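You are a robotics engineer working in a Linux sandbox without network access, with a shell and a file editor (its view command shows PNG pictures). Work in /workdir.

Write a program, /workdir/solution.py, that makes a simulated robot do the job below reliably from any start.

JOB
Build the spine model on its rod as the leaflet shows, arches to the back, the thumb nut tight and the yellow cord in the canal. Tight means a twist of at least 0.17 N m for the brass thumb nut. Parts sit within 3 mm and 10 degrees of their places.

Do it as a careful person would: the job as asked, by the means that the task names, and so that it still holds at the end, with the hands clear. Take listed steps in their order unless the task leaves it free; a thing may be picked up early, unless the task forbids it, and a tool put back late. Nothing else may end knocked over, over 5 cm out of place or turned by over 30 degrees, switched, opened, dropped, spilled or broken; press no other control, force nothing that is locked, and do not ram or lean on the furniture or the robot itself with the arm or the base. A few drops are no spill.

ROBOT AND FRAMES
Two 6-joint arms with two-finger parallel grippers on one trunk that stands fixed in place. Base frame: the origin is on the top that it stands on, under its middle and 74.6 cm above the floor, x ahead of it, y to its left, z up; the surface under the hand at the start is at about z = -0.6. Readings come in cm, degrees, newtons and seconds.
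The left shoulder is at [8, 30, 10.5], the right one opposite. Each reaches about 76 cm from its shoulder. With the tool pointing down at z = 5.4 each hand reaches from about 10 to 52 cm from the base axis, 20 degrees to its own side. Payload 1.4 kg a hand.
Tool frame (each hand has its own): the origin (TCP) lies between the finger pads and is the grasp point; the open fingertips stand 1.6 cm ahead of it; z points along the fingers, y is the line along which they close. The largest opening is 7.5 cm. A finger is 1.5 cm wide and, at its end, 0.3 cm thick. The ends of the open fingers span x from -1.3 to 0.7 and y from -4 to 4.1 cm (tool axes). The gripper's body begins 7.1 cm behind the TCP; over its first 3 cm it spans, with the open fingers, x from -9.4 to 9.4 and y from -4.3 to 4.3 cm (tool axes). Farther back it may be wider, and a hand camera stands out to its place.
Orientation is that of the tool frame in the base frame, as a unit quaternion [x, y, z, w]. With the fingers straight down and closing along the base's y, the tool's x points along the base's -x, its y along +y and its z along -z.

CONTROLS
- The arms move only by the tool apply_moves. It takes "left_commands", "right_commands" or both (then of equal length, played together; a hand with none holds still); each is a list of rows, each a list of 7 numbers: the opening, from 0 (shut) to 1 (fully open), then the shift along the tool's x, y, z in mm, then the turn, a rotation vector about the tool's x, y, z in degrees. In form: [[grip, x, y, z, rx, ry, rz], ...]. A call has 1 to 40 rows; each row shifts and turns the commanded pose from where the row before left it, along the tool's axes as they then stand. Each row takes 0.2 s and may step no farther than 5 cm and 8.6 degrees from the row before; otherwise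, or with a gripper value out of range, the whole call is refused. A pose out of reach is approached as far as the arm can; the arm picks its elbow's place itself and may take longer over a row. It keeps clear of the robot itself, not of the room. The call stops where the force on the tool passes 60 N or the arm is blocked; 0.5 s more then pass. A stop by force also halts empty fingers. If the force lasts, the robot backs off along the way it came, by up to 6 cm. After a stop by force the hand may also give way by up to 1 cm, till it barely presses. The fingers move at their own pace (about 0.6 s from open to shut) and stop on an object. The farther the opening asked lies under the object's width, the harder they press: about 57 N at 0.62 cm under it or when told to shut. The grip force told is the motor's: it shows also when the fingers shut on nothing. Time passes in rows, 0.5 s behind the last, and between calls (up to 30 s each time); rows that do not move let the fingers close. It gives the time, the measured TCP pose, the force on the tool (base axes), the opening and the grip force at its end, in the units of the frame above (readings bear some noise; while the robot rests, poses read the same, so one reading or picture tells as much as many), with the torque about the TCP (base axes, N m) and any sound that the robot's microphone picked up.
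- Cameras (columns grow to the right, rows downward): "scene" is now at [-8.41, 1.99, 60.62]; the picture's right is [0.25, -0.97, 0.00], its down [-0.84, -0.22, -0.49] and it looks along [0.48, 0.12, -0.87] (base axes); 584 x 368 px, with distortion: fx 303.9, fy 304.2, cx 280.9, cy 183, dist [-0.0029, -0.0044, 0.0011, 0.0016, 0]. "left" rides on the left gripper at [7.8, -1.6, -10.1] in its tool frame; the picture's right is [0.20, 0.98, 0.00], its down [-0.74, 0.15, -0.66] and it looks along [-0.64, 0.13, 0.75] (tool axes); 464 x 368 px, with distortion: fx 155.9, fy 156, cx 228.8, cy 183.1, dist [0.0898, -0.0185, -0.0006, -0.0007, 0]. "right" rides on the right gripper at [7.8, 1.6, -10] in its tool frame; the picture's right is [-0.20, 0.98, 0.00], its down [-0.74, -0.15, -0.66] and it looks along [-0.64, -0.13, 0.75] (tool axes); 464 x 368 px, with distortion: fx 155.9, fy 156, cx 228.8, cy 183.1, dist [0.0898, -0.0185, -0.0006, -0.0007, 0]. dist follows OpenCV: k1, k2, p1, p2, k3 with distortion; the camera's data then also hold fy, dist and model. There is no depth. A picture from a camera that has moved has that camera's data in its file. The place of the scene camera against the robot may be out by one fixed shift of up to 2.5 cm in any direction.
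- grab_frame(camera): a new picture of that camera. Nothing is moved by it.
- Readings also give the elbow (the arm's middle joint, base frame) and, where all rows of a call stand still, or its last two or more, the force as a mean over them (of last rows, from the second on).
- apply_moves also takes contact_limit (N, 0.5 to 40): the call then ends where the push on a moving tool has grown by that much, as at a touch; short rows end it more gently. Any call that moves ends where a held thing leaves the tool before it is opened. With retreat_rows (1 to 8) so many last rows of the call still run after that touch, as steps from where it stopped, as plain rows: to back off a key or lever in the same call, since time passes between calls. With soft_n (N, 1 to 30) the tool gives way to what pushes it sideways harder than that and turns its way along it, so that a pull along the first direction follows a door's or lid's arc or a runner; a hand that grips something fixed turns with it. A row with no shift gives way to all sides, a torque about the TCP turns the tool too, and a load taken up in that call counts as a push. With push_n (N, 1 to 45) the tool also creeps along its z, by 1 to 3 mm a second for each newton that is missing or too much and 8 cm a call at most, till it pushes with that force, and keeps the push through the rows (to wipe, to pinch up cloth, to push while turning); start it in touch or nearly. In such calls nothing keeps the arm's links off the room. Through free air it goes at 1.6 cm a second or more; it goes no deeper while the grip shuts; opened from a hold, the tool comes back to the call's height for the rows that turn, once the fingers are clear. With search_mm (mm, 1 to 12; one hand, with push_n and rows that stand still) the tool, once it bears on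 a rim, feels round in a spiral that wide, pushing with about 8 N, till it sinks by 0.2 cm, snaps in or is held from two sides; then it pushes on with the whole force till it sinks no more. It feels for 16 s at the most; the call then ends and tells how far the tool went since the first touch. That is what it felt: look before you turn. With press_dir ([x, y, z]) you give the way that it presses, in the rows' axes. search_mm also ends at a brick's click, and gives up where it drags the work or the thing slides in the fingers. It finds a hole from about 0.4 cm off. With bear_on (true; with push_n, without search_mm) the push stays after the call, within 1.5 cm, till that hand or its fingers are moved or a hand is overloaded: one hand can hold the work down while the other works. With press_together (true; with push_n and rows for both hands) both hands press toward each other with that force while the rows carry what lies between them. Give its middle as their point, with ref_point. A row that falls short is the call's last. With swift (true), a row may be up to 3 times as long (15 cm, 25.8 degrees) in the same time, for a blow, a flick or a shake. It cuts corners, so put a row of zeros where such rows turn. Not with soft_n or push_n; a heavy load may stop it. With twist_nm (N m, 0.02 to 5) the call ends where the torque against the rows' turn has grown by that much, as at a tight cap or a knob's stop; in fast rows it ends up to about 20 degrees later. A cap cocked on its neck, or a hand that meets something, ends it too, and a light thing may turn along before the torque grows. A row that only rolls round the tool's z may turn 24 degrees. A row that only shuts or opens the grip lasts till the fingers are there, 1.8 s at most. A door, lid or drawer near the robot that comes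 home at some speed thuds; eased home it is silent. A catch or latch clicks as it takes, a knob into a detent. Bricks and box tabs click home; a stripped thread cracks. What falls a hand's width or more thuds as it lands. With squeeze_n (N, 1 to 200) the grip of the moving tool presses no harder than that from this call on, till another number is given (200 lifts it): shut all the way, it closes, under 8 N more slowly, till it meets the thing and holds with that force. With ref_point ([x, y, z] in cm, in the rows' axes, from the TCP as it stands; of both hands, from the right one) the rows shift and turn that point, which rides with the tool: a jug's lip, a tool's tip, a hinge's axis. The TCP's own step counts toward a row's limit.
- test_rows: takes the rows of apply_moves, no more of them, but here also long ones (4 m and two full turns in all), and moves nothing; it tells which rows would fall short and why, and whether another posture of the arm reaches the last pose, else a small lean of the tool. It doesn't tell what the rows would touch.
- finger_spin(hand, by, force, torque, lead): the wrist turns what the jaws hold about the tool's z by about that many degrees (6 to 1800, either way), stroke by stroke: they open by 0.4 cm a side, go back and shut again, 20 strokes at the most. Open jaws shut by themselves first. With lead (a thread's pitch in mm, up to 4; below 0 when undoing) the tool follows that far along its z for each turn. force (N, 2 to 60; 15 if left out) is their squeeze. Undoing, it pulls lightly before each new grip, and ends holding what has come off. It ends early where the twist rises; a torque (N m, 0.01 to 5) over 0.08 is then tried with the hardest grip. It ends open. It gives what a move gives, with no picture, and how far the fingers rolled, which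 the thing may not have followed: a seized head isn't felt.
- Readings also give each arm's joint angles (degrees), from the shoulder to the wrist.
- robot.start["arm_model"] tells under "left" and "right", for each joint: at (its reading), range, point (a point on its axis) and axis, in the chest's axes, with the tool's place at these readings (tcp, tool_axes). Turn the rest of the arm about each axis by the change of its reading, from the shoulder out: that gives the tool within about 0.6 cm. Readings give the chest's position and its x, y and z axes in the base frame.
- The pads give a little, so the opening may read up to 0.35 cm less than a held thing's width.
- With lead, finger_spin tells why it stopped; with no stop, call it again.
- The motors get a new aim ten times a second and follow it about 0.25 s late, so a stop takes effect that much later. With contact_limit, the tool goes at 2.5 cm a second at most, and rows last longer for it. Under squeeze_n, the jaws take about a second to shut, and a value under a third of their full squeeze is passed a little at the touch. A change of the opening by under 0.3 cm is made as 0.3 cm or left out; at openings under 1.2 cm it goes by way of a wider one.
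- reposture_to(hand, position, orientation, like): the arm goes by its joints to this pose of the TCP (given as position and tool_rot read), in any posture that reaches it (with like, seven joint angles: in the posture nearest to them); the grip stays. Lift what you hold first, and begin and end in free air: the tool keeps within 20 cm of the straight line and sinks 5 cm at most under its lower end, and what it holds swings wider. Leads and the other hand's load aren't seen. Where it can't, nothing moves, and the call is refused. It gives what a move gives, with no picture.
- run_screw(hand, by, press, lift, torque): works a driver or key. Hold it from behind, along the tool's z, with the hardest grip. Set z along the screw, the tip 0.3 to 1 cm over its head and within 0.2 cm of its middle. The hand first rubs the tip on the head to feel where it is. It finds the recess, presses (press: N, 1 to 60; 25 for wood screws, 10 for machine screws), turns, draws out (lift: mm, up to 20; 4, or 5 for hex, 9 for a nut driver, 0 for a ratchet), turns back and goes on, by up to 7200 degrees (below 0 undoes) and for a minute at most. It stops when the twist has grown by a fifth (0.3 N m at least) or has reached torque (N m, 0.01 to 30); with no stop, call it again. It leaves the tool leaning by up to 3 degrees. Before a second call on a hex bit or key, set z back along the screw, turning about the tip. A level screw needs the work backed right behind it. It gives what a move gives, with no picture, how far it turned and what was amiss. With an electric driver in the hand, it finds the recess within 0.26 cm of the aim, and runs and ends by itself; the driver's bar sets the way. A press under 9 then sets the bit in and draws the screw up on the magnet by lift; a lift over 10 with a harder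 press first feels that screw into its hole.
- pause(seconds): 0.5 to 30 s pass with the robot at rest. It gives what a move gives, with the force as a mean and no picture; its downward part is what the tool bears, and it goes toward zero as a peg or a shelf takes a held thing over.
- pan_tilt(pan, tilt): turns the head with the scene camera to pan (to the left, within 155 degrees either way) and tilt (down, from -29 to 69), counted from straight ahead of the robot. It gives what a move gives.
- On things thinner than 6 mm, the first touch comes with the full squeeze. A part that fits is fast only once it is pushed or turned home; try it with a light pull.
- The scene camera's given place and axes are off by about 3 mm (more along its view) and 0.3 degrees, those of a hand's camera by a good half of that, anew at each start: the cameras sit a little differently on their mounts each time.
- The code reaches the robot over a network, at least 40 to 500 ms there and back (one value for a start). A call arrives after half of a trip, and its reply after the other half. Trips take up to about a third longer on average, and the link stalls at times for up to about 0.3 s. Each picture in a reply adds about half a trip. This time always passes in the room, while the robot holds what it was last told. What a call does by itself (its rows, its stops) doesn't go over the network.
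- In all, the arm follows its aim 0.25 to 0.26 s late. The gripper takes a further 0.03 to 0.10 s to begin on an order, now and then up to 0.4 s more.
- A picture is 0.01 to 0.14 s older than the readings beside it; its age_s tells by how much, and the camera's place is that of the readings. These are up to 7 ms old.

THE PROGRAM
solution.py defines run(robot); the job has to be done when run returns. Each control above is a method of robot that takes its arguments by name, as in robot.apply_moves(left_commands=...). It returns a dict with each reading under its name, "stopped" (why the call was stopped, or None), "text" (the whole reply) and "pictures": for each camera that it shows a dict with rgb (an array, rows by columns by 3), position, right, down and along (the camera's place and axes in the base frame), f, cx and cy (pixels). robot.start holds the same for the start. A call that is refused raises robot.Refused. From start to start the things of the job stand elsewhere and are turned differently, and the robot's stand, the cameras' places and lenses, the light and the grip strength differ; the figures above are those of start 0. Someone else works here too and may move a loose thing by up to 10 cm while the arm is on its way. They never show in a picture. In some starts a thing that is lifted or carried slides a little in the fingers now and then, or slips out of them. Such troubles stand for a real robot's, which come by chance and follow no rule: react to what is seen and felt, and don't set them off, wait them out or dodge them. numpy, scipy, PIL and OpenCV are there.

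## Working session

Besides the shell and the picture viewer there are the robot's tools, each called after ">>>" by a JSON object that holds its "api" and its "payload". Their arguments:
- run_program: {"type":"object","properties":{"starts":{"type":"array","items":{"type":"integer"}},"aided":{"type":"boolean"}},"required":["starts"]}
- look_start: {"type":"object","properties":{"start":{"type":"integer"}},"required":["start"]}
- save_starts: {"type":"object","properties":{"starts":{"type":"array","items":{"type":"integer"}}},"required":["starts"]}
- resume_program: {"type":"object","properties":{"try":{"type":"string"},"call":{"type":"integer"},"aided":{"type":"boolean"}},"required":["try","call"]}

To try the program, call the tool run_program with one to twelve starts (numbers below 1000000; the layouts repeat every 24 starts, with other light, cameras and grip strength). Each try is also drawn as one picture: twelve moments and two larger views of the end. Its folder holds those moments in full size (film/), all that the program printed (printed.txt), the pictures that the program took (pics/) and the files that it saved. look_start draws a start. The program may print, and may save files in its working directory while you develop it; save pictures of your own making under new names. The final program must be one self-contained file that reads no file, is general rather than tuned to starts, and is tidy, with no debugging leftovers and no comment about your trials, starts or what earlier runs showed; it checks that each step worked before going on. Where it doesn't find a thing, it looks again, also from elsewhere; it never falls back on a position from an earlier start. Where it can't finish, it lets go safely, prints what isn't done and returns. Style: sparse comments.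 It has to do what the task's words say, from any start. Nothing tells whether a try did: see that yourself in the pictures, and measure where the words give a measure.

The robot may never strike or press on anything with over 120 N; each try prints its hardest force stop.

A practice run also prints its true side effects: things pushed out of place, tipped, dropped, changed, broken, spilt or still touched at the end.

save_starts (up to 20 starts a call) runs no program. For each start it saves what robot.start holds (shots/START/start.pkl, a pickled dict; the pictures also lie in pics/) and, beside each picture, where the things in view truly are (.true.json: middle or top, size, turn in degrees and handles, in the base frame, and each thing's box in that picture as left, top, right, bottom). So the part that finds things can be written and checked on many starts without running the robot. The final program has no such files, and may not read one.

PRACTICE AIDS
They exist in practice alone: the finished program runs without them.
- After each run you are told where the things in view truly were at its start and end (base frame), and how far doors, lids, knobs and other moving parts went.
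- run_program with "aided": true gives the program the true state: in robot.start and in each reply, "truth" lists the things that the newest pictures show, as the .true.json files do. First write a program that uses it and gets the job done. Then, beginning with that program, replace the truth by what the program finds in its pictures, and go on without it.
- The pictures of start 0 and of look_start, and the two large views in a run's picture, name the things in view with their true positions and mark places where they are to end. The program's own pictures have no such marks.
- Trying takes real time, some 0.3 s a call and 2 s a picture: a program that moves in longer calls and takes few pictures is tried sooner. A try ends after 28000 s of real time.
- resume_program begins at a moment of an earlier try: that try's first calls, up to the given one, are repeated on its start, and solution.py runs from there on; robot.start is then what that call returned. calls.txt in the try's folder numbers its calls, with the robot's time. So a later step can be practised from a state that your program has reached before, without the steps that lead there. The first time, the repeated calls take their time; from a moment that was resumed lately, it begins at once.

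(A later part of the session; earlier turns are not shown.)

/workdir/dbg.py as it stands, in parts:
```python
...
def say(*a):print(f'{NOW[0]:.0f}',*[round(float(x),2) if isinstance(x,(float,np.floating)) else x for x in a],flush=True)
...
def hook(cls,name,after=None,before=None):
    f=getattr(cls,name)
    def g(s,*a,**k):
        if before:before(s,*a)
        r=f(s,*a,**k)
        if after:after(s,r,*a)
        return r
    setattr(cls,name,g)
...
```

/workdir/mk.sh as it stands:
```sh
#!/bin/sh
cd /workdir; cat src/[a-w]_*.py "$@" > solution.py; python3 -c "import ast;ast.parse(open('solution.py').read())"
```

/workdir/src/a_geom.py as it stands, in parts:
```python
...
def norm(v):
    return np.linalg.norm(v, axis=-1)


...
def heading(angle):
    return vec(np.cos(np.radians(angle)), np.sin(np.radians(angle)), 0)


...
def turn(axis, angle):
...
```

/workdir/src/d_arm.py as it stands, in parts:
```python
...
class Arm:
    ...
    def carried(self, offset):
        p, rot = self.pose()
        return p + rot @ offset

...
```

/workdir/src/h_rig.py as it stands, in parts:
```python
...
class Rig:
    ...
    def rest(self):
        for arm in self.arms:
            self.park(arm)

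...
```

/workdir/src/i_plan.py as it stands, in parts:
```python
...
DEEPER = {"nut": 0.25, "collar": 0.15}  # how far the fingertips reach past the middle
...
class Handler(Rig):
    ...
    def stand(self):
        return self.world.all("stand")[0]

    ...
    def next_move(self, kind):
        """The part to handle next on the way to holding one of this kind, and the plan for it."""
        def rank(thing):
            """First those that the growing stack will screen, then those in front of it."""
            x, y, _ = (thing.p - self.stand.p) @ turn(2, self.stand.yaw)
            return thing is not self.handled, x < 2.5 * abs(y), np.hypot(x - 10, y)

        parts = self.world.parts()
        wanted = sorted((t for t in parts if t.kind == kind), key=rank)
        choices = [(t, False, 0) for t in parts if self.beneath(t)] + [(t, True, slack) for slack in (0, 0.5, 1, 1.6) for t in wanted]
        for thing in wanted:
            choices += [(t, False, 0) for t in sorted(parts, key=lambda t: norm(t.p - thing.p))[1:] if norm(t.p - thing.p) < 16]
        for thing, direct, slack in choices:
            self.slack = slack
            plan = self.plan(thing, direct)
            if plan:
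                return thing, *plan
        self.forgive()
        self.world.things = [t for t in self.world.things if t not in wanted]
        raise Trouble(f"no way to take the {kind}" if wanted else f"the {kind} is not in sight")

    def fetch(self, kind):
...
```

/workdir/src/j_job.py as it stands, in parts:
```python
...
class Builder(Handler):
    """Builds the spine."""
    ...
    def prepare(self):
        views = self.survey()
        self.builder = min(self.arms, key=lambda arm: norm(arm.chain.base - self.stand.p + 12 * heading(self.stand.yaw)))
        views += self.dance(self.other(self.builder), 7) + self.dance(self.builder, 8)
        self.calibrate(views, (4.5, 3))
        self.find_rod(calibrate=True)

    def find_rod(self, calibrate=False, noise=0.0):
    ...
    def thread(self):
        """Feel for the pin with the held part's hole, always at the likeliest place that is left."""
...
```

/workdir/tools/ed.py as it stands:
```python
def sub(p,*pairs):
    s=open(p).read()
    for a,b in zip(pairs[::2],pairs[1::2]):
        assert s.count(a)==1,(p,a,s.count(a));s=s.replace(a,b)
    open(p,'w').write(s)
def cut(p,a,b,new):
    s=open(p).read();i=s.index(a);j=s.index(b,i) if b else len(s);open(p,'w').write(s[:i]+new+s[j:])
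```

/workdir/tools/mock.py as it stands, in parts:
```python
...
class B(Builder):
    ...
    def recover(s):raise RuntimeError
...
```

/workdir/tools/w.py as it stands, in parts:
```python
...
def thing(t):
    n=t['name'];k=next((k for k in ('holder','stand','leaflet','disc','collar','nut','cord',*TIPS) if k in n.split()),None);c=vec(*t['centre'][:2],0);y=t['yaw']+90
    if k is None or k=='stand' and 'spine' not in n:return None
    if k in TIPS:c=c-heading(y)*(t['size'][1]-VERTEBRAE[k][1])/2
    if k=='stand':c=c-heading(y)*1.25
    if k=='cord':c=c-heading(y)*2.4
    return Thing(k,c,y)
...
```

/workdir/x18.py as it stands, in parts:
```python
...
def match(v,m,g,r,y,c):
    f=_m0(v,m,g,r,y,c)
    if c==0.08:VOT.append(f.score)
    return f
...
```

```bash
cd /workdir && python3 - <<'E'
import sys; sys.path.insert(0,'tools')
from ed import sub
sub('src/i_plan.py',
'''        def rank(thing):
            """First those that the growing stack will screen, then those in front of it."""
            x, y, _ = (thing.p - self.stand.p) @ turn(2, self.stand.yaw)
            return thing is not self.handled, x < 2.5 * abs(y), np.hypot(x - 10, y)

        parts = self.world.parts()
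        wanted = sorted((t for t in parts if t.kind == kind), key=rank)
''','''        parts, screened = self.world.parts(), self.stand.p + 15 * heading(self.stand.yaw)
        wanted = sorted((t for t in parts if t.kind == kind), key=lambda t: (t is not self.handled, norm(t.p - screened)))
''',
'for slack in (0, 0.5, 1, 1.6) for t in wanted]','for t in wanted for slack in (0, 0.5, 1, 1.6)]')
E
cat > x19.py <<'E'

def main(robot):
    j=Builder(robot);j.prepare();P=[]
    hook(Builder,'probe',lambda s,r,p,rot,off,*a:P.append((round(float(r),2),*((s.builder.carried(off)-s.stand.p)@turn(2,s.stand.yaw))[:2].round(2).tolist())))
    for kind,deep in[('collar',d) for d in(.15,0,.3)*3]+[('nut',.25)]*2:
        DEEPER[kind]=deep;del P[:]
        try:
            j.fetch(kind);op=j.builder.opening
            try:j.thread();ok='OK'
            except Trouble as e:ok=str(e)
            say('X',kind,deep,ok,op,len(P),P)
        except Trouble as e:say('X',kind,deep,e)
        try:j.recover()
        except Trouble as e:say('X rec',e);j.recover()
        j.failed.clear()
        if len(P)>5:j.find_rod()
    j.rest()
E
./mk.sh && OMP_NUM_THREADS=1 python3 tools/mock.py 3 6 | cut -c1-400; ./mk.sh dbg.py x19.py
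```

```text
3 l 841 443 17 rod5 diR51*2. reL0.. orL-20.. yeL0.. grL0... diL-20. puL0.. nuR25. rod5 coR0 coL-8 <<the cord's yellow knob does not show above the canal>>
6 l 809 417 17 rod5 coR25 diL36*1.... diR0... grL0. diL-20... puL-20.. nuL-20. rod5 coL-8 <<the cord's yellow knob does not show above the canal>>
```

>>> {"api": "run_program", "payload": {"starts": [341,282,287,298,302,310,263,253], "aided": true}}

```text
start 341: the program ran to its end; ended at 1001 s after 539 calls; force stops 0; side effects: none; picture: runs/067_start341/film.png
truly, at the start (base frame, cm): spinal disc middle [8.6, -7.2, -0.1], turned 17.0 degrees; red tipped vertebra middle [35.4, 31.8, 0.8], turned 62.0 degrees; spinal disc middle [42.0, -11.7, -0.1], turned -24.0 degrees; orange tipped vertebra middle [12.2, 49.3, 0.8], turned 123.0 degrees; spinal disc middle [29.9, -12.6, -0.1], turned -14.0 degrees; yellow tipped vertebra middle [28.3, 62.7, 0.7], turned -150.0 degrees; spinal disc middle [12.7, 13.7, -0.1], turned -111.0 degrees; green tipped vertebra middle [47.3, 27.1, 0.7], turned 77.0 degrees; spinal disc middle [50.2, -14.3, -0.1], turned -24.0 degrees; blue tipped vertebra middle [48.1, 50.1, 0.7], turned -76.0 degrees; spinal disc middle [52.2, 0.9, -0.1], turned -62.0 degrees; purple tipped vertebra middle [17.5, 29.9, 0.6], turned -35.0 degrees; black collar middle [38.3, -0.4, -0.1], turned -48.0 degrees; spinal cord model middle [53.3, -14.5, 0.7], turned 92.0 degrees; brass thumb nut middle [40.5, -6.4, 0.2], turned 175.0 degrees; cord holder middle [39.2, -25.8, 3.4], turned -97.0 degrees
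truly, at the end (base frame, cm): spinal disc middle [8.6, -7.2, -0.1], turned 17.0 degrees; red tipped vertebra middle [35.4, 31.8, 0.8], turned 62.0 degrees; spinal disc middle [42.0, -11.7, -0.1], turned -24.0 degrees; orange tipped vertebra middle [12.2, 49.3, 0.8], turned 123.0 degrees; spinal disc middle [29.9, -12.6, -0.1], turned -14.0 degrees; yellow tipped vertebra middle [28.3, 62.7, 0.7], turned -150.0 degrees; spinal disc middle [12.7, 13.7, -0.1], turned -111.0 degrees; green tipped vertebra middle [47.3, 27.1, 0.7], turned 77.0 degrees; spinal disc middle [50.2, -14.3, -0.1], turned -24.0 degrees; blue tipped vertebra middle [48.1, 50.1, 0.7], turned -76.0 degrees; spinal disc middle [52.2, 0.9, -0.1], turned -62.0 degrees; purple tipped vertebra middle [17.5, 29.9, 0.6], turned -35.0 degrees; black collar middle [35.6, -3.6, -0.1], turned -35.0 degrees; spinal cord model middle [22.0, -0.2, 0.3], turned 91.0 degrees; brass thumb nut middle [21.7, -7.2, 0.2], turned 143.0 degrees

start 282: the program ran to its end; ended at 701 s after 403 calls; force stops 0; side effects: none; picture: runs/067_start282/film.png
truly, at the start (base frame, cm): spinal disc middle [29.4, -59.7, 0.3], turned 86.0 degrees; red tipped vertebra middle [39.1, 12.8, 1.1], turned -107.0 degrees; spinal disc middle [28.6, -38.2, 0.3], turned -70.0 degrees; orange tipped vertebra middle [20.1, -16.0, 1.1], turned 171.0 degrees; spinal disc middle [48.4, -31.1, 0.3], turned 46.0 degrees; yellow tipped vertebra middle [23.1, 29.9, 1.1], turned 73.0 degrees; spinal disc middle [34.1, 0.4, 0.3], turned -95.0 degrees; green tipped vertebra middle [43.3, -3.7, 1.1], turned -20.0 degrees; spinal disc middle [19.7, -67.1, 0.3], turned -26.0 degrees; blue tipped vertebra middle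 [34.7, 31.0, 1.1], turned -1.0 degrees; spinal disc middle [48.9, -39.5, 0.3], turned -98.0 degrees; purple tipped vertebra middle [17.2, 11.8, 1.0], turned -161.0 degrees; spinal cord model middle [19.9, -65.9, 1.1], turned -95.0 degrees; brass thumb nut middle [21.4, -52.6, 0.6], turned -88.0 degrees; spine stand middle [36.4, -18.7, 13.5], turned -94.0 degrees; cord holder middle [42.1, -58.2, 3.8], turned -94.0 degrees
truly, at the end (base frame, cm): spinal disc middle [29.4, -59.7, 0.3], turned 86.0 degrees; red tipped vertebra middle [39.1, 12.8, 1.1], turned -107.0 degrees; spinal disc middle [28.6, -38.2, 0.3], turned -70.0 degrees; orange tipped vertebra middle [20.1, -16.0, 1.1], turned 171.0 degrees; spinal disc middle [48.4, -31.1, 0.3], turned 46.0 degrees; yellow tipped vertebra middle [23.1, 29.9, 1.1], turned 73.0 degrees; spinal disc middle [34.1, 0.4, 0.3], turned -95.0 degrees; green tipped vertebra middle [43.3, -3.7, 1.1], turned -20.0 degrees; spinal disc middle [19.7, -67.1, 0.3], turned -25.0 degrees; blue tipped vertebra middle [34.7, 31.0, 1.1], turned -1.0 degrees; spinal disc middle [48.9, -39.5, 0.3], turned -98.0 degrees; purple tipped vertebra middle [17.2, 11.8, 1.0], turned -161.0 degrees; black collar middle [35.1, -45.2, 0.3], turned 147.0 degrees; spinal cord model middle [11.7, -50.4, 0.7], turned 119.0 degrees; brass thumb nut middle [24.6, -48.7, 0.6], turned -66.0 degrees

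start 287: the program ran to its end; ended at 596 s after 299 calls; force stops 0; side effects: none; picture: runs/067_start287/film.png
truly, at the start (base frame, cm): spinal disc middle [34.2, -3.8, -0.1], turned 39.0 degrees; red tipped vertebra middle [43.8, 39.5, 0.8], turned -32.0 degrees; spinal disc middle [51.9, -7.6, -0.1], turned -19.0 degrees; orange tipped vertebra middle [20.8, 59.8, 0.8], turned 64.0 degrees; spinal disc middle [23.3, -15.1, -0.1], turned 144.0 degrees; yellow tipped vertebra middle [32.9, 54.7, 0.8], turned -85.0 degrees; spinal disc middle [38.7, -11.1, -0.1], turned -6.0 degrees; green tipped vertebra middle [19.2, 18.8, 0.7], turned 49.0 degrees; spinal disc middle [42.1, -5.1, -0.1], turned 12.0 degrees; blue tipped vertebra middle [48.9, 54.0, 0.7], turned 90.0 degrees; spinal disc middle [51.2, 12.3, -0.1], turned 127.0 degrees; purple tipped vertebra middle [20.4, 37.8, 0.6], turned -75.0 degrees; black collar middle [42.6, -16.9, 0.0], turned 159.0 degrees; spinal cord model middle [30.8, -15.6, 0.3], turned -56.0 degrees; brass thumb nut middle [27.4, -1.2, 0.2], turned 42.0 degrees; cord holder middle [38.5, -25.4, 3.4], turned -97.0 degrees
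truly, at the end (base frame, cm): spinal disc middle [34.2, -3.8, -0.1], turned 39.0 degrees; red tipped vertebra middle [43.8, 39.5, 0.8], turned -32.0 degrees; spinal disc middle [51.9, -7.6, -0.1], turned -19.0 degrees; orange tipped vertebra middle [20.8, 59.8, 0.8], turned 64.0 degrees; spinal disc middle [23.3, -15.1, -0.1], turned 144.0 degrees; yellow tipped vertebra middle [32.9, 54.7, 0.8], turned -85.0 degrees; spinal disc middle [38.7, -11.1, -0.1], turned -6.0 degrees; green tipped vertebra middle [19.2, 18.8, 0.7], turned 49.0 degrees; spinal disc middle [42.1, -5.1, -0.1], turned 12.0 degrees; blue tipped vertebra middle [48.9, 54.0, 0.7], turned 90.0 degrees; spinal disc middle [51.2, 12.3, -0.1], turned 127.0 degrees; purple tipped vertebra middle [20.4, 37.8, 0.6], turned -75.0 degrees; black collar middle [19.6, -0.3, 0.0], turned -169.0 degrees; spinal cord model middle [30.8, -15.6, 0.3], turned -56.0 degrees; brass thumb nut middle [16.0, -7.4, 0.2], turned 28.0 degrees

start 298: the program ran to its end; ended at 947 s after 530 calls; force stops 0; side effects: none; picture: runs/067_start298/film.png
truly, at the start (base frame, cm): spinal disc middle [37.5, -0.6, 0.2], turned 38.0 degrees; red tipped vertebra middle [31.6, 36.5, 1.1], turned -102.0 degrees; spinal disc middle [50.5, 7.1, 0.2], turned -8.0 degrees; orange tipped vertebra middle [15.7, 7.8, 1.1], turned -171.0 degrees; spinal disc middle [16.9, -13.8, 0.2], turned -17.0 degrees; yellow tipped vertebra middle [24.3, 58.1, 1.0], turned 68.0 degrees; spinal disc middle [30.8, -11.2, 0.2], turned 67.0 degrees; green tipped vertebra middle [42.4, 29.3, 1.0], turned 86.0 degrees; spinal disc middle [14.9, 27.6, 0.2], turned -126.0 degrees; blue tipped vertebra middle [36.4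, 53.2, 1.0], turned -22.0 degrees; spinal disc middle [43.5, -7.4, 0.2], turned -108.0 degrees; purple tipped vertebra middle [17.7, 36.7, 0.9], turned 75.0 degrees; black collar middle [17.0, -24.2, 0.2], turned -31.0 degrees; spinal cord model middle [46.4, -2.3, 0.6], turned -163.0 degrees; brass thumb nut middle [46.1, -20.3, 0.5], turned -72.0 degrees; cord holder middle [36.9, -25.0, 3.7], turned -99.0 degrees
truly, at the end (base frame, cm): spinal disc middle [37.5, -0.6, 0.2], turned 38.0 degrees; red tipped vertebra middle [31.6, 36.5, 1.1], turned -102.0 degrees; spinal disc middle [50.5, 7.1, 0.2], turned -8.0 degrees; orange tipped vertebra middle [19.3, 16.7, 1.1], turned -162.0 degrees; spinal disc middle [16.9, -13.8, 0.2], turned -17.0 degrees; yellow tipped vertebra middle [24.3, 58.1, 1.0], turned 68.0 degrees; spinal disc middle [30.8, -11.2, 0.2], turned 67.0 degrees; green tipped vertebra middle [42.4, 29.3, 1.0], turned 86.0 degrees; spinal disc middle [14.9, 27.6, 0.2], turned -126.0 degrees; blue tipped vertebra middle [36.4, 53.2, 1.0], turned -22.0 degrees; spinal disc middle [43.5, -7.4, 0.2], turned -108.0 degrees; purple tipped vertebra middle [17.7, 36.7, 0.9], turned 75.0 degrees; black collar middle [17.0, 0.0, 0.2], turned 8.0 degrees; spinal cord model middle [46.4, -2.3, 0.6], turned -163.0 degrees; brass thumb nut middle [24.1, -3.7, 0.5], turned -7.0 degrees

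start 302: the program ran to its end; ended at 579 s after 254 calls; force stops 1, the hardest at 60 N; side effects: none; picture: runs/067_start302/film.png
truly, at the start (base frame, cm): spinal disc middle [46.5, -34.0, -0.3], turned 146.0 degrees; red tipped vertebra middle [14.6, -7.9, 0.6], turned 120.0 degrees; spinal disc middle [57.9, -26.3, -0.3], turned -103.0 degrees; orange tipped vertebra middle [21.1, -24.2, 0.6], turned -48.0 degrees; spinal disc middle [30.7, -40.5, -0.3], turned 131.0 degrees; yellow tipped vertebra middle [17.4, 20.8, 0.5], turned 17.0 degrees; spinal disc middle [53.1, -14.8, -0.3], turned -154.0 degrees; green tipped vertebra middle [43.7, 1.6, 0.5], turned -48.0 degrees; spinal disc middle [38.7, -34.9, -0.3], turned -105.0 degrees; blue tipped vertebra middle [34.4, 25.9, 0.5], turned -141.0 degrees; spinal disc middle [29.7, -56.9, -0.3], turned -6.0 degrees; purple tipped vertebra middle [30.3, 13.6, 0.4], turned -69.0 degrees; black collar middle [52.9, -30.1, -0.3], turned -11.0 degrees; spinal cord model middle [39.4, -48.6, 0.1], turned -152.0 degrees; spine stand middle [38.5, -17.7, 12.9], turned -83.0 degrees; leaflet middle [60.7, 11.4, 12.5], turned -83.0 degrees
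truly, at the end (base frame, cm): spinal disc middle [46.5, -34.0, -0.3], turned 146.0 degrees; red tipped vertebra middle [14.6, -7.9, 0.6], turned 120.0 degrees; spinal disc middle [57.9, -26.3, -0.3], turned -103.0 degrees; orange tipped vertebra middle [21.1, -24.2, 0.6], turned -48.0 degrees; spinal disc middle [30.7, -40.5, -0.3], turned 131.0 degrees; yellow tipped vertebra middle [16.1, 23.3, 0.5], turned 15.0 degrees; spinal disc middle [53.1, -14.8, -0.3], turned -154.0 degrees; green tipped vertebra middle [45.6, 7.5, 0.5], turned -71.0 degrees; spinal disc middle [38.7, -34.9, -0.3], turned -105.0 degrees; blue tipped vertebra middle [34.4, 25.9, 0.5], turned -141.0 degrees; spinal disc middle [29.7, -56.9, -0.3], turned -6.0 degrees; purple tipped vertebra middle [30.3, 13.6, 0.4], turned -69.0 degrees; black collar middle [52.9, -30.1, -0.3], turned -11.0 degrees; spinal cord model middle [39.4, -48.6, 0.1], turned -152.0 degrees; brass thumb nut middle [70.4, -50.6, 0.0], turned 95.0 degrees

start 310: the program ran to its end; ended at 612 s after 335 calls; force stops 0; side effects: none; picture: runs/067_start310/film.png
truly, at the start (base frame, cm): spinal disc middle [29.4, -7.1, 0.2], turned 71.0 degrees; red tipped vertebra middle [38.3, 27.8, 1.0], turned -159.0 degrees; spinal disc middle [40.9, -23.3, 0.2], turned 98.0 degrees; orange tipped vertebra middle [22.0, 10.0, 1.0], turned 59.0 degrees; spinal disc middle [13.8, -0.7, 0.2], turned -37.0 degrees; yellow tipped vertebra middle [47.2, 58.2, 1.0], turned 158.0 degrees; spinal disc middle [24.3, -14.5, 0.2], turned 117.0 degrees; green tipped vertebra middle [20.6, 26.9, 1.0], turned -127.0 degrees; spinal disc middle [13.9, -24.5, 0.2], turned -102.0 degrees; blue tipped vertebra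 middle [45.0, 46.0, 1.0], turned 62.0 degrees; spinal disc middle [22.5, -32.7, 0.2], turned 54.0 degrees; purple tipped vertebra middle [21.6, 47.0, 0.9], turned -142.0 degrees; black collar middle [5.5, -8.5, 0.2], turned -130.0 degrees; spinal cord model middle [39.8, -13.7, 0.6], turned 59.0 degrees; brass thumb nut middle [49.4, -9.3, 0.5], turned -100.0 degrees; cord holder middle [33.3, -19.1, 3.7], turned -96.0 degrees
truly, at the end (base frame, cm): spinal disc middle [29.4, -7.1, 0.2], turned 71.0 degrees; red tipped vertebra middle [38.3, 27.8, 1.0], turned -159.0 degrees; orange tipped vertebra middle [22.0, 10.0, 1.0], turned 59.0 degrees; spinal disc middle [13.8, -0.7, 0.2], turned -37.0 degrees; yellow tipped vertebra middle [47.2, 58.2, 1.0], turned 158.0 degrees; spinal disc middle [24.3, -14.5, 0.2], turned 117.0 degrees; green tipped vertebra middle [20.6, 26.9, 1.0], turned -127.0 degrees; spinal disc middle [13.9, -24.5, 0.2], turned -102.0 degrees; blue tipped vertebra middle [45.0, 46.0, 1.0], turned 62.0 degrees; spinal disc middle [22.5, -32.7, 0.2], turned 54.0 degrees; purple tipped vertebra middle [21.6, 47.0, 0.9], turned -142.0 degrees; black collar middle [20.4, -6.9, 0.2], turned -19.0 degrees; spinal cord model middle [39.8, -13.7, 0.6], turned 59.0 degrees; brass thumb nut middle [48.2, 24.6, 0.5], turned 4.0 degrees

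start 263: the program ran to its end; ended at 525 s after 293 calls; force stops 0; side effects: none; picture: runs/067_start263/film.png
truly, at the start (base frame, cm): spinal disc middle [34.2, -3.8, -0.1], turned 39.0 degrees; red tipped vertebra middle [43.8, 39.5, 0.8], turned -32.0 degrees; spinal disc middle [51.9, -7.6, -0.1], turned -19.0 degrees; orange tipped vertebra middle [20.8, 59.8, 0.8], turned 64.0 degrees; spinal disc middle [23.3, -15.1, -0.1], turned 144.0 degrees; yellow tipped vertebra middle [32.9, 54.7, 0.8], turned -85.0 degrees; spinal disc middle [38.7, -11.1, -0.1], turned -6.0 degrees; green tipped vertebra middle [19.2, 18.8, 0.7], turned 49.0 degrees; spinal disc middle [42.1, -5.1, -0.1], turned 12.0 degrees; blue tipped vertebra middle [48.9, 54.0, 0.7], turned 90.0 degrees; spinal disc middle [51.2, 12.3, -0.1], turned 127.0 degrees; purple tipped vertebra middle [20.4, 37.8, 0.6], turned -75.0 degrees; black collar middle [42.6, -16.9, 0.0], turned 159.0 degrees; spinal cord model middle [30.7, -15.6, 0.3], turned -56.0 degrees; brass thumb nut middle [27.4, -1.2, 0.2], turned 42.0 degrees; cord holder middle [38.5, -25.4, 3.4], turned -97.0 degrees
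truly, at the end (base frame, cm): spinal disc middle [34.2, -3.8, -0.1], turned 39.0 degrees; red tipped vertebra middle [43.8, 39.5, 0.8], turned -32.0 degrees; spinal disc middle [51.9, -7.6, -0.1], turned -19.0 degrees; orange tipped vertebra middle [20.8, 59.8, 0.8], turned 64.0 degrees; spinal disc middle [23.3, -15.1, -0.1], turned 144.0 degrees; yellow tipped vertebra middle [32.9, 54.7, 0.8], turned -85.0 degrees; spinal disc middle [38.7, -11.1, -0.1], turned -6.0 degrees; green tipped vertebra middle [19.2, 18.8, 0.7], turned 49.0 degrees; spinal disc middle [42.1, -5.1, -0.1], turned 12.0 degrees; blue tipped vertebra middle [48.9, 54.0, 0.7], turned 90.0 degrees; spinal disc middle [51.2, 12.3, -0.1], turned 127.0 degrees; purple tipped vertebra middle [20.4, 37.8, 0.6], turned -75.0 degrees; black collar middle [19.6, -0.4, 0.0], turned 140.0 degrees; spinal cord model middle [30.7, -15.6, 0.3], turned -56.0 degrees; brass thumb nut middle [16.2, -7.3, 0.2], turned 37.0 degrees

start 253: the program ran to its end; ended at 697 s after 324 calls; force stops 0; side effects: none; picture: runs/067_start253/film.png
truly, at the start (base frame, cm): spinal disc middle [25.8, -2.1, 0.3], turned 131.0 degrees; red tipped vertebra middle [47.2, 45.0, 1.2], turned 90.0 degrees; spinal disc middle [41.8, -16.3, 0.3], turned 19.0 degrees; orange tipped vertebra middle [20.0, 35.3, 1.2], turned 130.0 degrees; spinal disc middle [47.0, -29.2, 0.3], turned 101.0 degrees; yellow tipped vertebra middle [23.8, 55.1, 1.2], turned -57.0 degrees; spinal disc middle [58.4, 2.9, 0.3], turned -6.0 degrees; green tipped vertebra middle [42.7, 34.4, 1.1], turned 90.0 degrees; spinal disc middle [40.0, -1.9, 0.3], turned 144.0 degrees; blue tipped vertebra middle [41.0,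 63.8, 1.1], turned -134.0 degrees; spinal disc middle [27.0, -27.5, 0.3], turned 139.0 degrees; purple tipped vertebra middle [17.7, 17.8, 1.0], turned 69.0 degrees; black collar middle [14.2, -19.5, 0.4], turned 127.0 degrees; spinal cord model middle [16.6, -12.2, 0.7], turned 44.0 degrees; brass thumb nut middle [20.8, 9.3, 0.6], turned -85.0 degrees; cord holder middle [37.7, -24.8, 3.8], turned -99.0 degrees
truly, at the end (base frame, cm): spinal disc middle [17.3, -10.7, 0.3], turned 132.0 degrees; red tipped vertebra middle [47.2, 45.0, 1.2], turned 90.0 degrees; spinal disc middle [41.8, -16.3, 0.3], turned 19.0 degrees; orange tipped vertebra middle [20.0, 35.3, 1.2], turned 130.0 degrees; spinal disc middle [47.0, -29.2, 0.3], turned 101.0 degrees; yellow tipped vertebra middle [23.8, 55.1, 1.2], turned -57.0 degrees; spinal disc middle [58.4, 2.9, 0.3], turned -6.0 degrees; green tipped vertebra middle [46.1, 32.8, 1.1], turned 60.0 degrees; spinal disc middle [41.9, -4.7, 0.3], turned -179.0 degrees; blue tipped vertebra middle [41.0, 63.8, 1.1], turned -134.0 degrees; spinal disc middle [27.0, -27.5, 0.3], turned 139.0 degrees; purple tipped vertebra middle [16.8, 18.4, 1.0], turned 75.0 degrees; black collar middle [16.9, 12.8, 0.4], turned 69.0 degrees; spinal cord model middle [15.4, -13.1, 0.8], turned -170.0 degrees; brass thumb nut middle [22.7, 16.0, 0.6], turned -95.0 degrees
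```

```bash
cd /workdir; for s in 341 282 287 298 302 310 263 253; do echo "== $s"; grep -E " X |Trouble|leant|left out|!!|Error" runs/067_start$s/printed.txt | python3 -c "
import sys,re
for l in sys.stdin:
    m=re.match(r'\d+ X (\w+) (\S+) (.*) (\S+) (\d+) (\[.*\])',l)
    if m:
        P=eval(m.group(6));print(m.group(1)[0]+m.group(2),m.group(3) if m.group(3)!='OK' else '',m.group(4),'n%d'%len(P),P[-1] if P else '',end=' | ')
    else:print('\n',l[:170],end='')
print()"; done
```

```text
== 341
c0.15  1.95 n2 (0.88, -0.4, -0.01) | c0  1.95 n8 (0.85, -0.45, -0.06) | c0.3  2.0 n2 (0.95, -0.3, -0.0) | c0.15  2.03 n1 (0.44, -0.24, 0.07) | c0  2.06 n2 (0.82, -0.24, -0.03) | c0.3  2.09 n3 (0.75, -0.31, 0.04) | c0.15  2.1 n7 (0.9, -0.27, 0.07) | c0  2.1 n1 (0.82, -0.21, -0.03) | c0.3  2.07 n2 (0.9, -0.28, -0.0) | n0.25  2.38 n5 (0.76, -0.27, -0.06) | n0.25  2.39 n5 (0.9, -0.29, -0.05) | 
== 282
c0.15  1.96 n4 (0.44, 0.09, 0.08) | c0  1.94 n4 (0.68, -0.14, 0.07) | c0.3  1.96 n2 (0.71, -0.19, 0.02) | c0.15  1.96 n2 (0.39, -0.07, -0.08) | c0  1.98 n2 (0.91, -0.16, 0.02) | c0.3  2.0 n1 (0.87, -0.14, -0.05) | c0.15  2.03 n2 (0.78, -0.13, 0.02) | c0  2.05 n1 (0.83, -0.12, -0.01) | c0.3  2.09 n2 (0.77, -0.18, 0.09) | n0.25  2.23 n1 (0.93, -0.09, -0.0) | n0.25  2.23 n1 (0.93, -0.07, 0.05) | 
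== 287
c0.15  2.04 n1 (0.84, -0.17, -0.0) | c0  2.07 n1 (0.75, -0.12, 0.03) | c0.3  2.07 n1 (0.86, -0.04, 0.07) | c0.15  2.11 n1 (0.84, -0.17, -0.01) | c0  2.07 n1 (0.87, -0.14, 0.08) | c0.3  2.07 n2 (0.83, -0.18, -0.04) | c0.15  2.01 n1 (0.9, -0.13, 0.07) | c0  1.94 n1 (0.9, -0.1, 0.03) | c0.3  2.01 n1 (0.97, -0.1, 0.02) | n0.25  2.38 n1 (0.79, 0.0, -0.07) | n0.25  2.35 n2 (0.74, -0.09, 0.02) | 
== 298
c0.15  2.08 n1 (0.32, 0.1, -0.05) | c0  2.05 n15 (0.82, 0.1, -0.05) | c0.3  1.95 n1 (0.8, 0.13, -0.01) | c0.15  1.98 n8 (0.94, 0.18, -0.08) | c0  2.0 n10 (0.76, 0.16, -0.07) | c0.3  2.0 n7 (0.81, 0.2, -0.07) | c0.15  2.02 n1 (0.95, 0.07, -0.11) | c0  2.05 n1 (0.68, 0.03, -0.01) | c0.3  2.1 n1 (0.6, 0.02, -0.03) | n0.25  2.4 n3 (0.91, 0.12, 0.08) | n0.25  2.38 n3 (0.81, 0.11, 0.01) | 
== 302

 219   !! 73 stopped in row 11 (right hand): the force on the tool passed its limit at 60 N (the readings are from after the stop); the commanded pose is now the measured 
 224   !! 75 None ['stops so far: 1, the hardest at 60 N']

 A view is left out: the right arm stopped: stopped in row 11 (right hand): the force on the tool passed its limit at 60 N (the readings are from after the stop); the comm
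 232   !! 76 None ['stops so far: 1, the hardest at 60 N']

 239   !! 78 None ['stops so far: 1, the hardest at 60 N']

 245   !! 79 None ['stops so far: 1, the hardest at 60 N']

 249   !! 81 None ['stops so far: 1, the hardest at 60 N']

 254   !! 83 None ['stops so far: 1, the hardest at 60 N']

 260   !! 84 None ['stops so far: 1, the hardest at 60 N']

 267   !! 86 None ['stops so far: 1, the hardest at 60 N']

 272   !! 88 None ['stops so far: 1, the hardest at 60 N']

 282   !! 90 None ['stops so far: 1, the hardest at 60 N']

 283   !! 91 None ['stops so far: 1, the hardest at 60 N']

 291   !! 93 None ['stops so far: 1, the hardest at 60 N']

 294   !! 94 None ['stops so far: 1, the hardest at 60 N']

 301   !! 97 None ['stops so far: 1, the hardest at 60 N']

 306   !! 98 None ['stops so far: 1, the hardest at 60 N']

 310   !! 102 None ['stops so far: 1, the hardest at 60 N']

 315   !! 104 None ['stops so far: 1, the hardest at 60 N']

 316   !! 105 None ['stops so far: 1, the hardest at 60 N']

 317   !! 106 None ['stops so far: 1, the hardest at 60 N']

 318   !! 107 None ['stops so far: 1, the hardest at 60 N']

 319   !! 108 None ['stops so far: 1, the hardest at 60 N']

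 319 X collar 0.15 the hand does not get down to the part

 320   !! 109 None ['stops so far: 1, the hardest at 60 N']

 323   !! 111 None ['stops so far: 1, the hardest at 60 N']

 327   !! 112 None ['stops so far: 1, the hardest at 60 N']

 333   !! 115 None ['stops so far: 1, the hardest at 60 N']

 337   !! 119 None ['stops so far: 1, the hardest at 60 N']

 342   !! 121 None ['stops so far: 1, the hardest at 60 N']

 343   !! 122 None ['stops so far: 1, the hardest at 60 N']

 344   !! 123 None ['stops so far: 1, the hardest at 60 N']

 345   !! 124 None ['stops so far: 1, the hardest at 60 N']

 346   !! 125 None ['stops so far: 1, the hardest at 60 N']

 346 X collar 0 the hand does not get down to the part

 348   !! 126 None ['stops so far: 1, the hardest at 60 N']

 350   !! 128 None ['stops so far: 1, the hardest at 60 N']

 354   !! 129 None ['stops so far: 1, the hardest at 60 N']

 360   !! 132 None ['stops so far: 1, the hardest at 60 N']

 365   !! 134 None ['stops so far: 1, the hardest at 60 N']

 366   !! 135 None ['stops so far: 1, the hardest at 60 N']

 368   !! 136 None ['stops so far: 1, the hardest at 60 N']

 369   !! 137 None ['stops so far: 1, the hardest at 60 N']

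 370   !! 138 None ['stops so far: 1, the hardest at 60 N']

 370 X collar 0.3 the hand does not get down to the part

 371   !! 139 None ['stops so far: 1, the hardest at 60 N']

 374   !! 141 None ['stops so far: 1, the hardest at 60 N']

 377   !! 142 None ['stops so far: 1, the hardest at 60 N']

 384   !! 145 None ['stops so far: 1, the hardest at 60 N']

 387   !! 149 None ['stops so far: 1, the hardest at 60 N']

 392   !! 151 None ['stops so far: 1, the hardest at 60 N']

 393   !! 152 None ['stops so far: 1, the hardest at 60 N']

 394   !! 153 None ['stops so far: 1, the hardest at 60 N']

 396   !! 154 None ['stops so far: 1, the hardest at 60 N']

 396   !! 155 None ['stops so far: 1, the hardest at 60 N']

 396 X collar 0.15 the hand does not get down to the part

 398   !! 156 None ['stops so far: 1, the hardest at 60 N']

 400   !! 158 None ['stops so far: 1, the hardest at 60 N']

 404   !! 159 None ['stops so far: 1, the hardest at 60 N']

 410   !! 162 None ['stops so far: 1, the hardest at 60 N']

 415   !! 164 None ['stops so far: 1, the hardest at 60 N']

 417   !! 165 None ['stops so far: 1, the hardest at 60 N']

 418   !! 166 None ['stops so far: 1, the hardest at 60 N']

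 419   !! 167 None ['stops so far: 1, the hardest at 60 N']

 420   !! 168 None ['stops so far: 1, the hardest at 60 N']

 420 X collar 0 the hand does not get down to the part

 421   !! 169 None ['stops so far: 1, the hardest at 60 N']

 424   !! 171 None ['stops so far: 1, the hardest at 60 N']

 427   !! 172 None ['stops so far: 1, the hardest at 60 N']

 434   !! 175 None ['stops so far: 1, the hardest at 60 N']

 439   !! 177 None ['stops so far: 1, the hardest at 60 N']

 440   !! 178 None ['stops so far: 1, the hardest at 60 N']

 442   !! 179 None ['stops so far: 1, the hardest at 60 N']

 443   !! 180 None ['stops so far: 1, the hardest at 60 N']

 444   !! 181 None ['stops so far: 1, the hardest at 60 N']

 444 X collar 0.3 the hand does not get down to the part

 445   !! 182 None ['stops so far: 1, the hardest at 60 N']

 447   !! 184 None ['stops so far: 1, the hardest at 60 N']

 451   !! 185 None ['stops so far: 1, the hardest at 60 N']

 458   !! 188 None ['stops so far: 1, the hardest at 60 N']

 462   !! 190 None ['stops so far: 1, the hardest at 60 N']

 464   !! 191 None ['stops so far: 1, the hardest at 60 N']

 465   !! 192 None ['stops so far: 1, the hardest at 60 N']

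 466   !! 193 None ['stops so far: 1, the hardest at 60 N']

 467   !! 194 None ['stops so far: 1, the hardest at 60 N']

 467 X collar 0.15 the hand does not get down to the part

 468   !! 195 None ['stops so far: 1, the hardest at 60 N']

 471   !! 197 None ['stops so far: 1, the hardest at 60 N']

 474   !! 198 None ['stops so far: 1, the hardest at 60 N']

 481   !! 201 None ['stops so far: 1, the hardest at 60 N']

 486   !! 203 None ['stops so far: 1, the hardest at 60 N']

 487   !! 204 None ['stops so far: 1, the hardest at 60 N']

 489   !! 205 None ['stops so far: 1, the hardest at 60 N']

 490   !! 206 None ['stops so far: 1, the hardest at 60 N']

 491   !! 207 None ['stops so far: 1, the hardest at 60 N']

 491 X collar 0 the hand does not get down to the part

 492   !! 208 None ['stops so far: 1, the hardest at 60 N']

 495   !! 210 None ['stops so far: 1, the hardest at 60 N']

 498   !! 211 None ['stops so far: 1, the hardest at 60 N']

 505   !! 214 None ['stops so far: 1, the hardest at 60 N']

 510   !! 216 None ['stops so far: 1, the hardest at 60 N']

 511   !! 217 None ['stops so far: 1, the hardest at 60 N']

 512   !! 218 None ['stops so far: 1, the hardest at 60 N']

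 513   !! 219 None ['stops so far: 1, the hardest at 60 N']

 514   !! 220 None ['stops so far: 1, the hardest at 60 N']

 514 X collar 0.3 the hand does not get down to the part

 516   !! 221 None ['stops so far: 1, the hardest at 60 N']

 518   !! 223 None ['stops so far: 1, the hardest at 60 N']

 522   !! 224 None ['stops so far: 1, the hardest at 60 N']

 528   !! 227 None ['stops so far: 1, the hardest at 60 N']

 534   !! 230 None ['stops so far: 1, the hardest at 60 N']

 539   !! 232 None ['stops so far: 1, the hardest at 60 N']

 540   !! 233 None ['stops so far: 1, the hardest at 60 N']

 542   !! 234 None ['stops so far: 1, the hardest at 60 N']

 543   !! 235 None ['stops so far: 1, the hardest at 60 N']

 543 X nut 0.25 the fingers missed the nut

 544   !! 236 None ['stops so far: 1, the hardest at 60 N']

 547   !! 238 None ['stops so far: 1, the hardest at 60 N']

 551   !! 239 None ['stops so far: 1, the hardest at 60 N']

 559   !! 242 None ['stops so far: 1, the hardest at 60 N']

 565   !! 245 None ['stops so far: 1, the hardest at 60 N']

 567   !! 247 None ['stops so far: 1, the hardest at 60 N']

 568   !! 248 None ['stops so far: 1, the hardest at 60 N']

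 570   !! 249 None ['stops so far: 1, the hardest at 60 N']

 571   !! 250 None ['stops so far: 1, the hardest at 60 N']

 571 X nut 0.25 the fingers missed the nut

 572   !! 251 None ['stops so far: 1, the hardest at 60 N']

 575   !! 253 None ['stops so far: 1, the hardest at 60 N']

 579   !! 254 None ['stops so far: 1, the hardest at 60 N']

== 310
c0.15  2.03 n1 (0.89, -0.15, 0.02) | c0  1.94 n2 (1.04, -0.28, 0.03) | c0.3  1.98 n1 (0.9, -0.13, 0.08) | c0.15  2.02 n1 (0.89, -0.12, 0.06) | c0  2.06 n1 (0.93, -0.23, 0.12) | c0.3  2.09 n2 (0.82, -0.29, 0.04) | c0.15  2.1 n2 (0.89, -0.26, 0.02) | c0  2.09 n2 (0.79, -0.33, 0.03) | c0.3  2.06 n1 (0.97, -0.09, 0.06) | n0.25  2.22 n1 (0.96, -0.11, 0.13) | n0.25  2.4 n3 (0.71, -0.02, -0.03) | 
== 263
c0.15  1.95 n1 (0.74, 0.11, -0.01) | c0  1.95 n1 (0.84, -0.11, 0.03) | c0.3  1.92 n1 (0.9, -0.12, 0.05) | c0.15  1.92 n1 (0.82, -0.03, 0.01) | c0  1.95 n1 (0.87, -0.09, 0.07) | c0.3  1.92 n1 (0.78, 0.0, 0.06) | c0.15  1.95 n1 (0.84, -0.17, 0.06) | c0  1.92 n2 (0.96, -0.24, 0.05) | c0.3  1.95 n1 (0.8, -0.04, -0.0) | n0.25  2.37 n1 (0.84, -0.07, 0.01) | n0.25  2.21 n1 (0.7, 0.06, 0.03) | 
== 253

 118 X collar 0.15 the stand has moved
c0  2.07 n1 (0.93, -0.17, 0.07) | 
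 334 X collar 0.3 the hand does not get down to the part

 357 X collar 0.15 the hand does not get down to the part

 379 X collar 0 the hand does not get down to the part

 402 X collar 0.3 the hand does not get down to the part

 433 X collar 0.15 the hand does not get down to the part

 456 X collar 0 the hand does not get down to the part

 487 X collar 0.3 the hand does not get down to the part

 658 X nut 0.25 the fingers missed the nut

 690 X nut 0.25 the hand does not get down to the part
```

```bash
cd /workdir; grep -vE "hover|track|stops so far" runs/067_start302/printed.txt | cut -c1-420 | head -14; echo; grep -vE "hover|track|stops so far" runs/061_start302/printed.txt | cut -c1-420 | head -5;echo;  grep -vE "hover|track|stops so far" runs/067_start253/printed.txt | cut -c1-330 | head -22
```

```text
19 survey sta(38,-18)0.82 lea(63,12)0.83 hol(53,-57)0.66 pur(28,13)0.86 gre(43,0)0.85 red(17,-6)0.85 blu(33,29)0.81 yel(19,19)0.78 ora(20,-26)0.78 cor(39,-47)0.79 dis(54,-15)0.82 dis(31,-41)0.81 dis(31,-58)0.86 dis(40,-35)0.78 dis(60,-26)0.75 col(54,-30)0.88 missing ['nut', 'disc']
102 cal 0.2 440 20 -0.15 -0.25
123 cal 0.28 671 19 -0.17 -0.25
123 rod [ 35.21 -17.29   0.  ] [0.   0.48 0.  ]
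123 prepared right [ 35.21 -17.29   0.  ] 5.98 sta(35,-17)0.77 lea(60,12)0.83 hol(53,-57)0.66 pur(26,13)0.80 red(15,-6)0.83 blu(31,29)0.77 yel(16,19)0.76 ora(17,-26)0.76 gre(40,0)0.86 cor(38,-47)0.81 dis(51,-15)0.82 dis(27,-57)0.86 dis(29,-60)0.78 dis(27,-37)0.79 col(51,-30)0.88 missing ['nut', 'disc']
123 explore ['nut', 'disc']
A view is left out: the right arm stopped: stopped in row 11 (right hand): the force on the tool passed its limit at 60 N (the readings are from after the stop); the commanded pose is now the measured one
294 explored sta(35,-17)0.77 lea(60,12)0.83 hol(53,-57)0.66 pur(26,13)0.80 red(15,-6)0.83 blu(31,29)0.77 yel(16,19)0.76 ora(17,-26)0.76 gre(40,0)0.86 cor(38,-47)0.81 dis(51,-15)0.82 dis(27,-57)0.86 dis(29,-60)0.78 dis(27,-37)0.79 col(51,-30)0.88 dis(28,-41)0.75 dis(32,-56)0.80 nut(67,-47)0.70 missing []
306  look 40 collar False [ 52.35 -28.29] [1.31 1.88] -3.4 0.88 (array([ 52.9, -30.1,  -0.3]), -11.0, 0)
310  look 42 collar True [ 52.13 -28.51] [-0.22 -0.22] -8.6 0.88 (array([ 52.9, -30.1,  -0.3]), -11.0, 0)
319 X collar 0.15 the hand does not get down to the part
333  look 44 collar False [ 52.11 -28.39] [-0.02  0.12] 1.2 0.88 (array([ 52.9, -30.1,  -0.3]), -11.0, 0)
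337  look 46 collar True [ 52.11 -28.5 ] [ 0.   -0.11] -4.0 0.88 (array([ 52.9, -30.1,  -0.3]), -11.0, 0)
346 X collar 0 the hand does not get down to the part

19 survey sta(38,-18)0.82 lea(63,12)0.83 hol(53,-57)0.66 gre(43,0)0.85 red(17,-6)0.84 pur(28,13)0.85 blu(33,29)0.81 yel(19,19)0.79 ora(20,-26)0.78 cor(39,-47)0.78 dis(54,-15)0.82 dis(31,-41)0.81 dis(31,-58)0.86 dis(40,-35)0.78 dis(60,-26)0.75 col(54,-30)0.89 missing ['nut', 'disc']
102 cal 0.11 397 37 -0.01 0.0
123 cal 0.12 686 49 0.04 -0.06
123 rod [ 37.21 -17.95   0.  ] [ 0.48 -0.53  0.  ]
123 prepared right [ 37.21 -17.95   0.  ] 6.91 sta(37,-18)0.80 lea(61,12)0.87 hol(51,-55)0.71 gre(42,-0)0.79 red(17,-7)0.83 pur(28,13)0.78 blu(32,28)0.79 yel(18,18)0.76 ora(19,-26)0.77 cor(38,-46)0.83 dis(53,-15)0.72 dis(31,-40)0.79 dis(30,-57)0.83 col(53,-30)0.86 dis(39,-35)0.81 dis(58,-26)0.75 dis(46,-34)0.72 nut(70,-50)0.68 missing []

17 survey sta(36,16)0.87 lea(68,42)0.71 hol(39,-25)0.80 pur(22,17)0.79 yel(23,55)0.89 gre(47,35)0.85 red(52,46)0.85 blu(41,68)0.82 ora(23,38)0.80 nut(22,10)0.85 cor(19,-14)0.83 dis(27,-2)0.88 dis(43,-17)0.88 dis(28,-28)0.87 dis(42,-2)0.86 dis(61,3)0.83 col(15,-20)0.82 missing ['disc']
100 cal 0.17 252 15 -0.04 0.14
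118 cal 0.17 650 21 0.01 0.14
118 rod [33.07 16.61  0.  ] [-3.44  2.32  0.  ]
118 prepared left [33.07 16.61  0.  ] -7.0 sta(33,17)0.82 lea(73,35)0.68 hol(38,-23)0.86 gre(44,36)0.81 red(48,47)0.86 cor(24,-19)0.85 dis(42,-14)0.84 dis(27,-26)0.90 dis(39,-0)0.81 yel(28,51)0.89 ora(29,34)0.85 blu(47,63)0.82 pur(21,39)0.70 nut(20,10)0.83 dis(33,-33)0.87 dis(48,-21)0.86 dis(25,-1)0.84 missing ['collar']
118   stand [ 8.07 -5.29] -2.32 0.81
118 X collar 0.15 the stand has moved
154 explore ['collar']
191 explored sta(41,11)0.82 lea(73,35)0.68 hol(38,-23)0.86 gre(53,31)0.81 red(57,42)0.86 cor(24,-19)0.85 dis(32,-6)0.84 dis(27,-26)0.90 dis(47,-6)0.81 yel(28,51)0.89 ora(29,34)0.85 blu(47,63)0.82 pur(21,39)0.70 nut(27,5)0.83 dis(33,-33)0.87 dis(48,-21)0.86 dis(25,-1)0.84 col(14,-19)0.76 missing []
198  look 31 collar True [ 13.76 -18.75] [-0.46 -0.25] -18.4 0.76 (array([ 14.2, -19.5,   0.4]), 127.0, 0)
208  pick collar left 0 50 open 2.07 off [ 0.01 -0.    0.01]
220   probe 0.93 [-0.16  0.05 27.3 ] [-0.17  0.07 26.37]
220 X collar 0 OK 2.07 1 [(0.93, -0.17, 0.07)]
230  put [17.  -3.5] 285.0
246  look 35 collar False [28.45 -5.69] [3.51 4.45] 274.6 0.63 (array([18.1, -5.6,  2. ]), 144.0, 0)
250  look 37 collar False [26.96 -2.69] [-1.5   2.99] 269.4 0.62 (array([18.8, -5.3,  2. ]), 145.0, 0)
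265  look 40 collar False [25.77 -9.79] [0. 0.] 264.2 0.62 (array([16.8, 12.4,  0.4]), 76.0, 180)
265 explore ['collar']
286 explored sta(41,11)0.82 lea(73,35)0.68 hol(38,-23)0.86 gre(53,31)0.81 red(57,42)0.86 cor(24,-19)0.85 dis(24,-15)0.84 dis(27,-26)0.90 dis(49,-9)0.81 yel(28,51)0.89 ora(29,34)0.85 blu(47,63)0.82 pur(21,39)0.70 nut(27,5)0.83 dis(33,-33)0.87 dis(48,-21)0.86 dis(25,-1)0.84 col(17,3)0.71 missing []
303  look 46 collar False [16.78  2.59] [0. 0.] -13.2 0.71 (array([16.8, 13. ,  0.4]), 71.0, 180)
303 explore ['collar']
319 explored sta(41,11)0.82 lea(73,35)0.68 hol(38,-23)0.86 gre(53,31)0.81 red(57,42)0.86 cor(24,-19)0.85 dis(24,-15)0.84 dis(27,-26)0.90 dis(49,-9)0.81 yel(28,51)0.89 ora(29,34)0.85 blu(47,63)0.82 pur(21,39)0.70 nut(27,5)0.83 dis(33,-33)0.87 dis(48,-21)0.86 dis(25,-1)0.84 col(42,37)0.70 missing []
```

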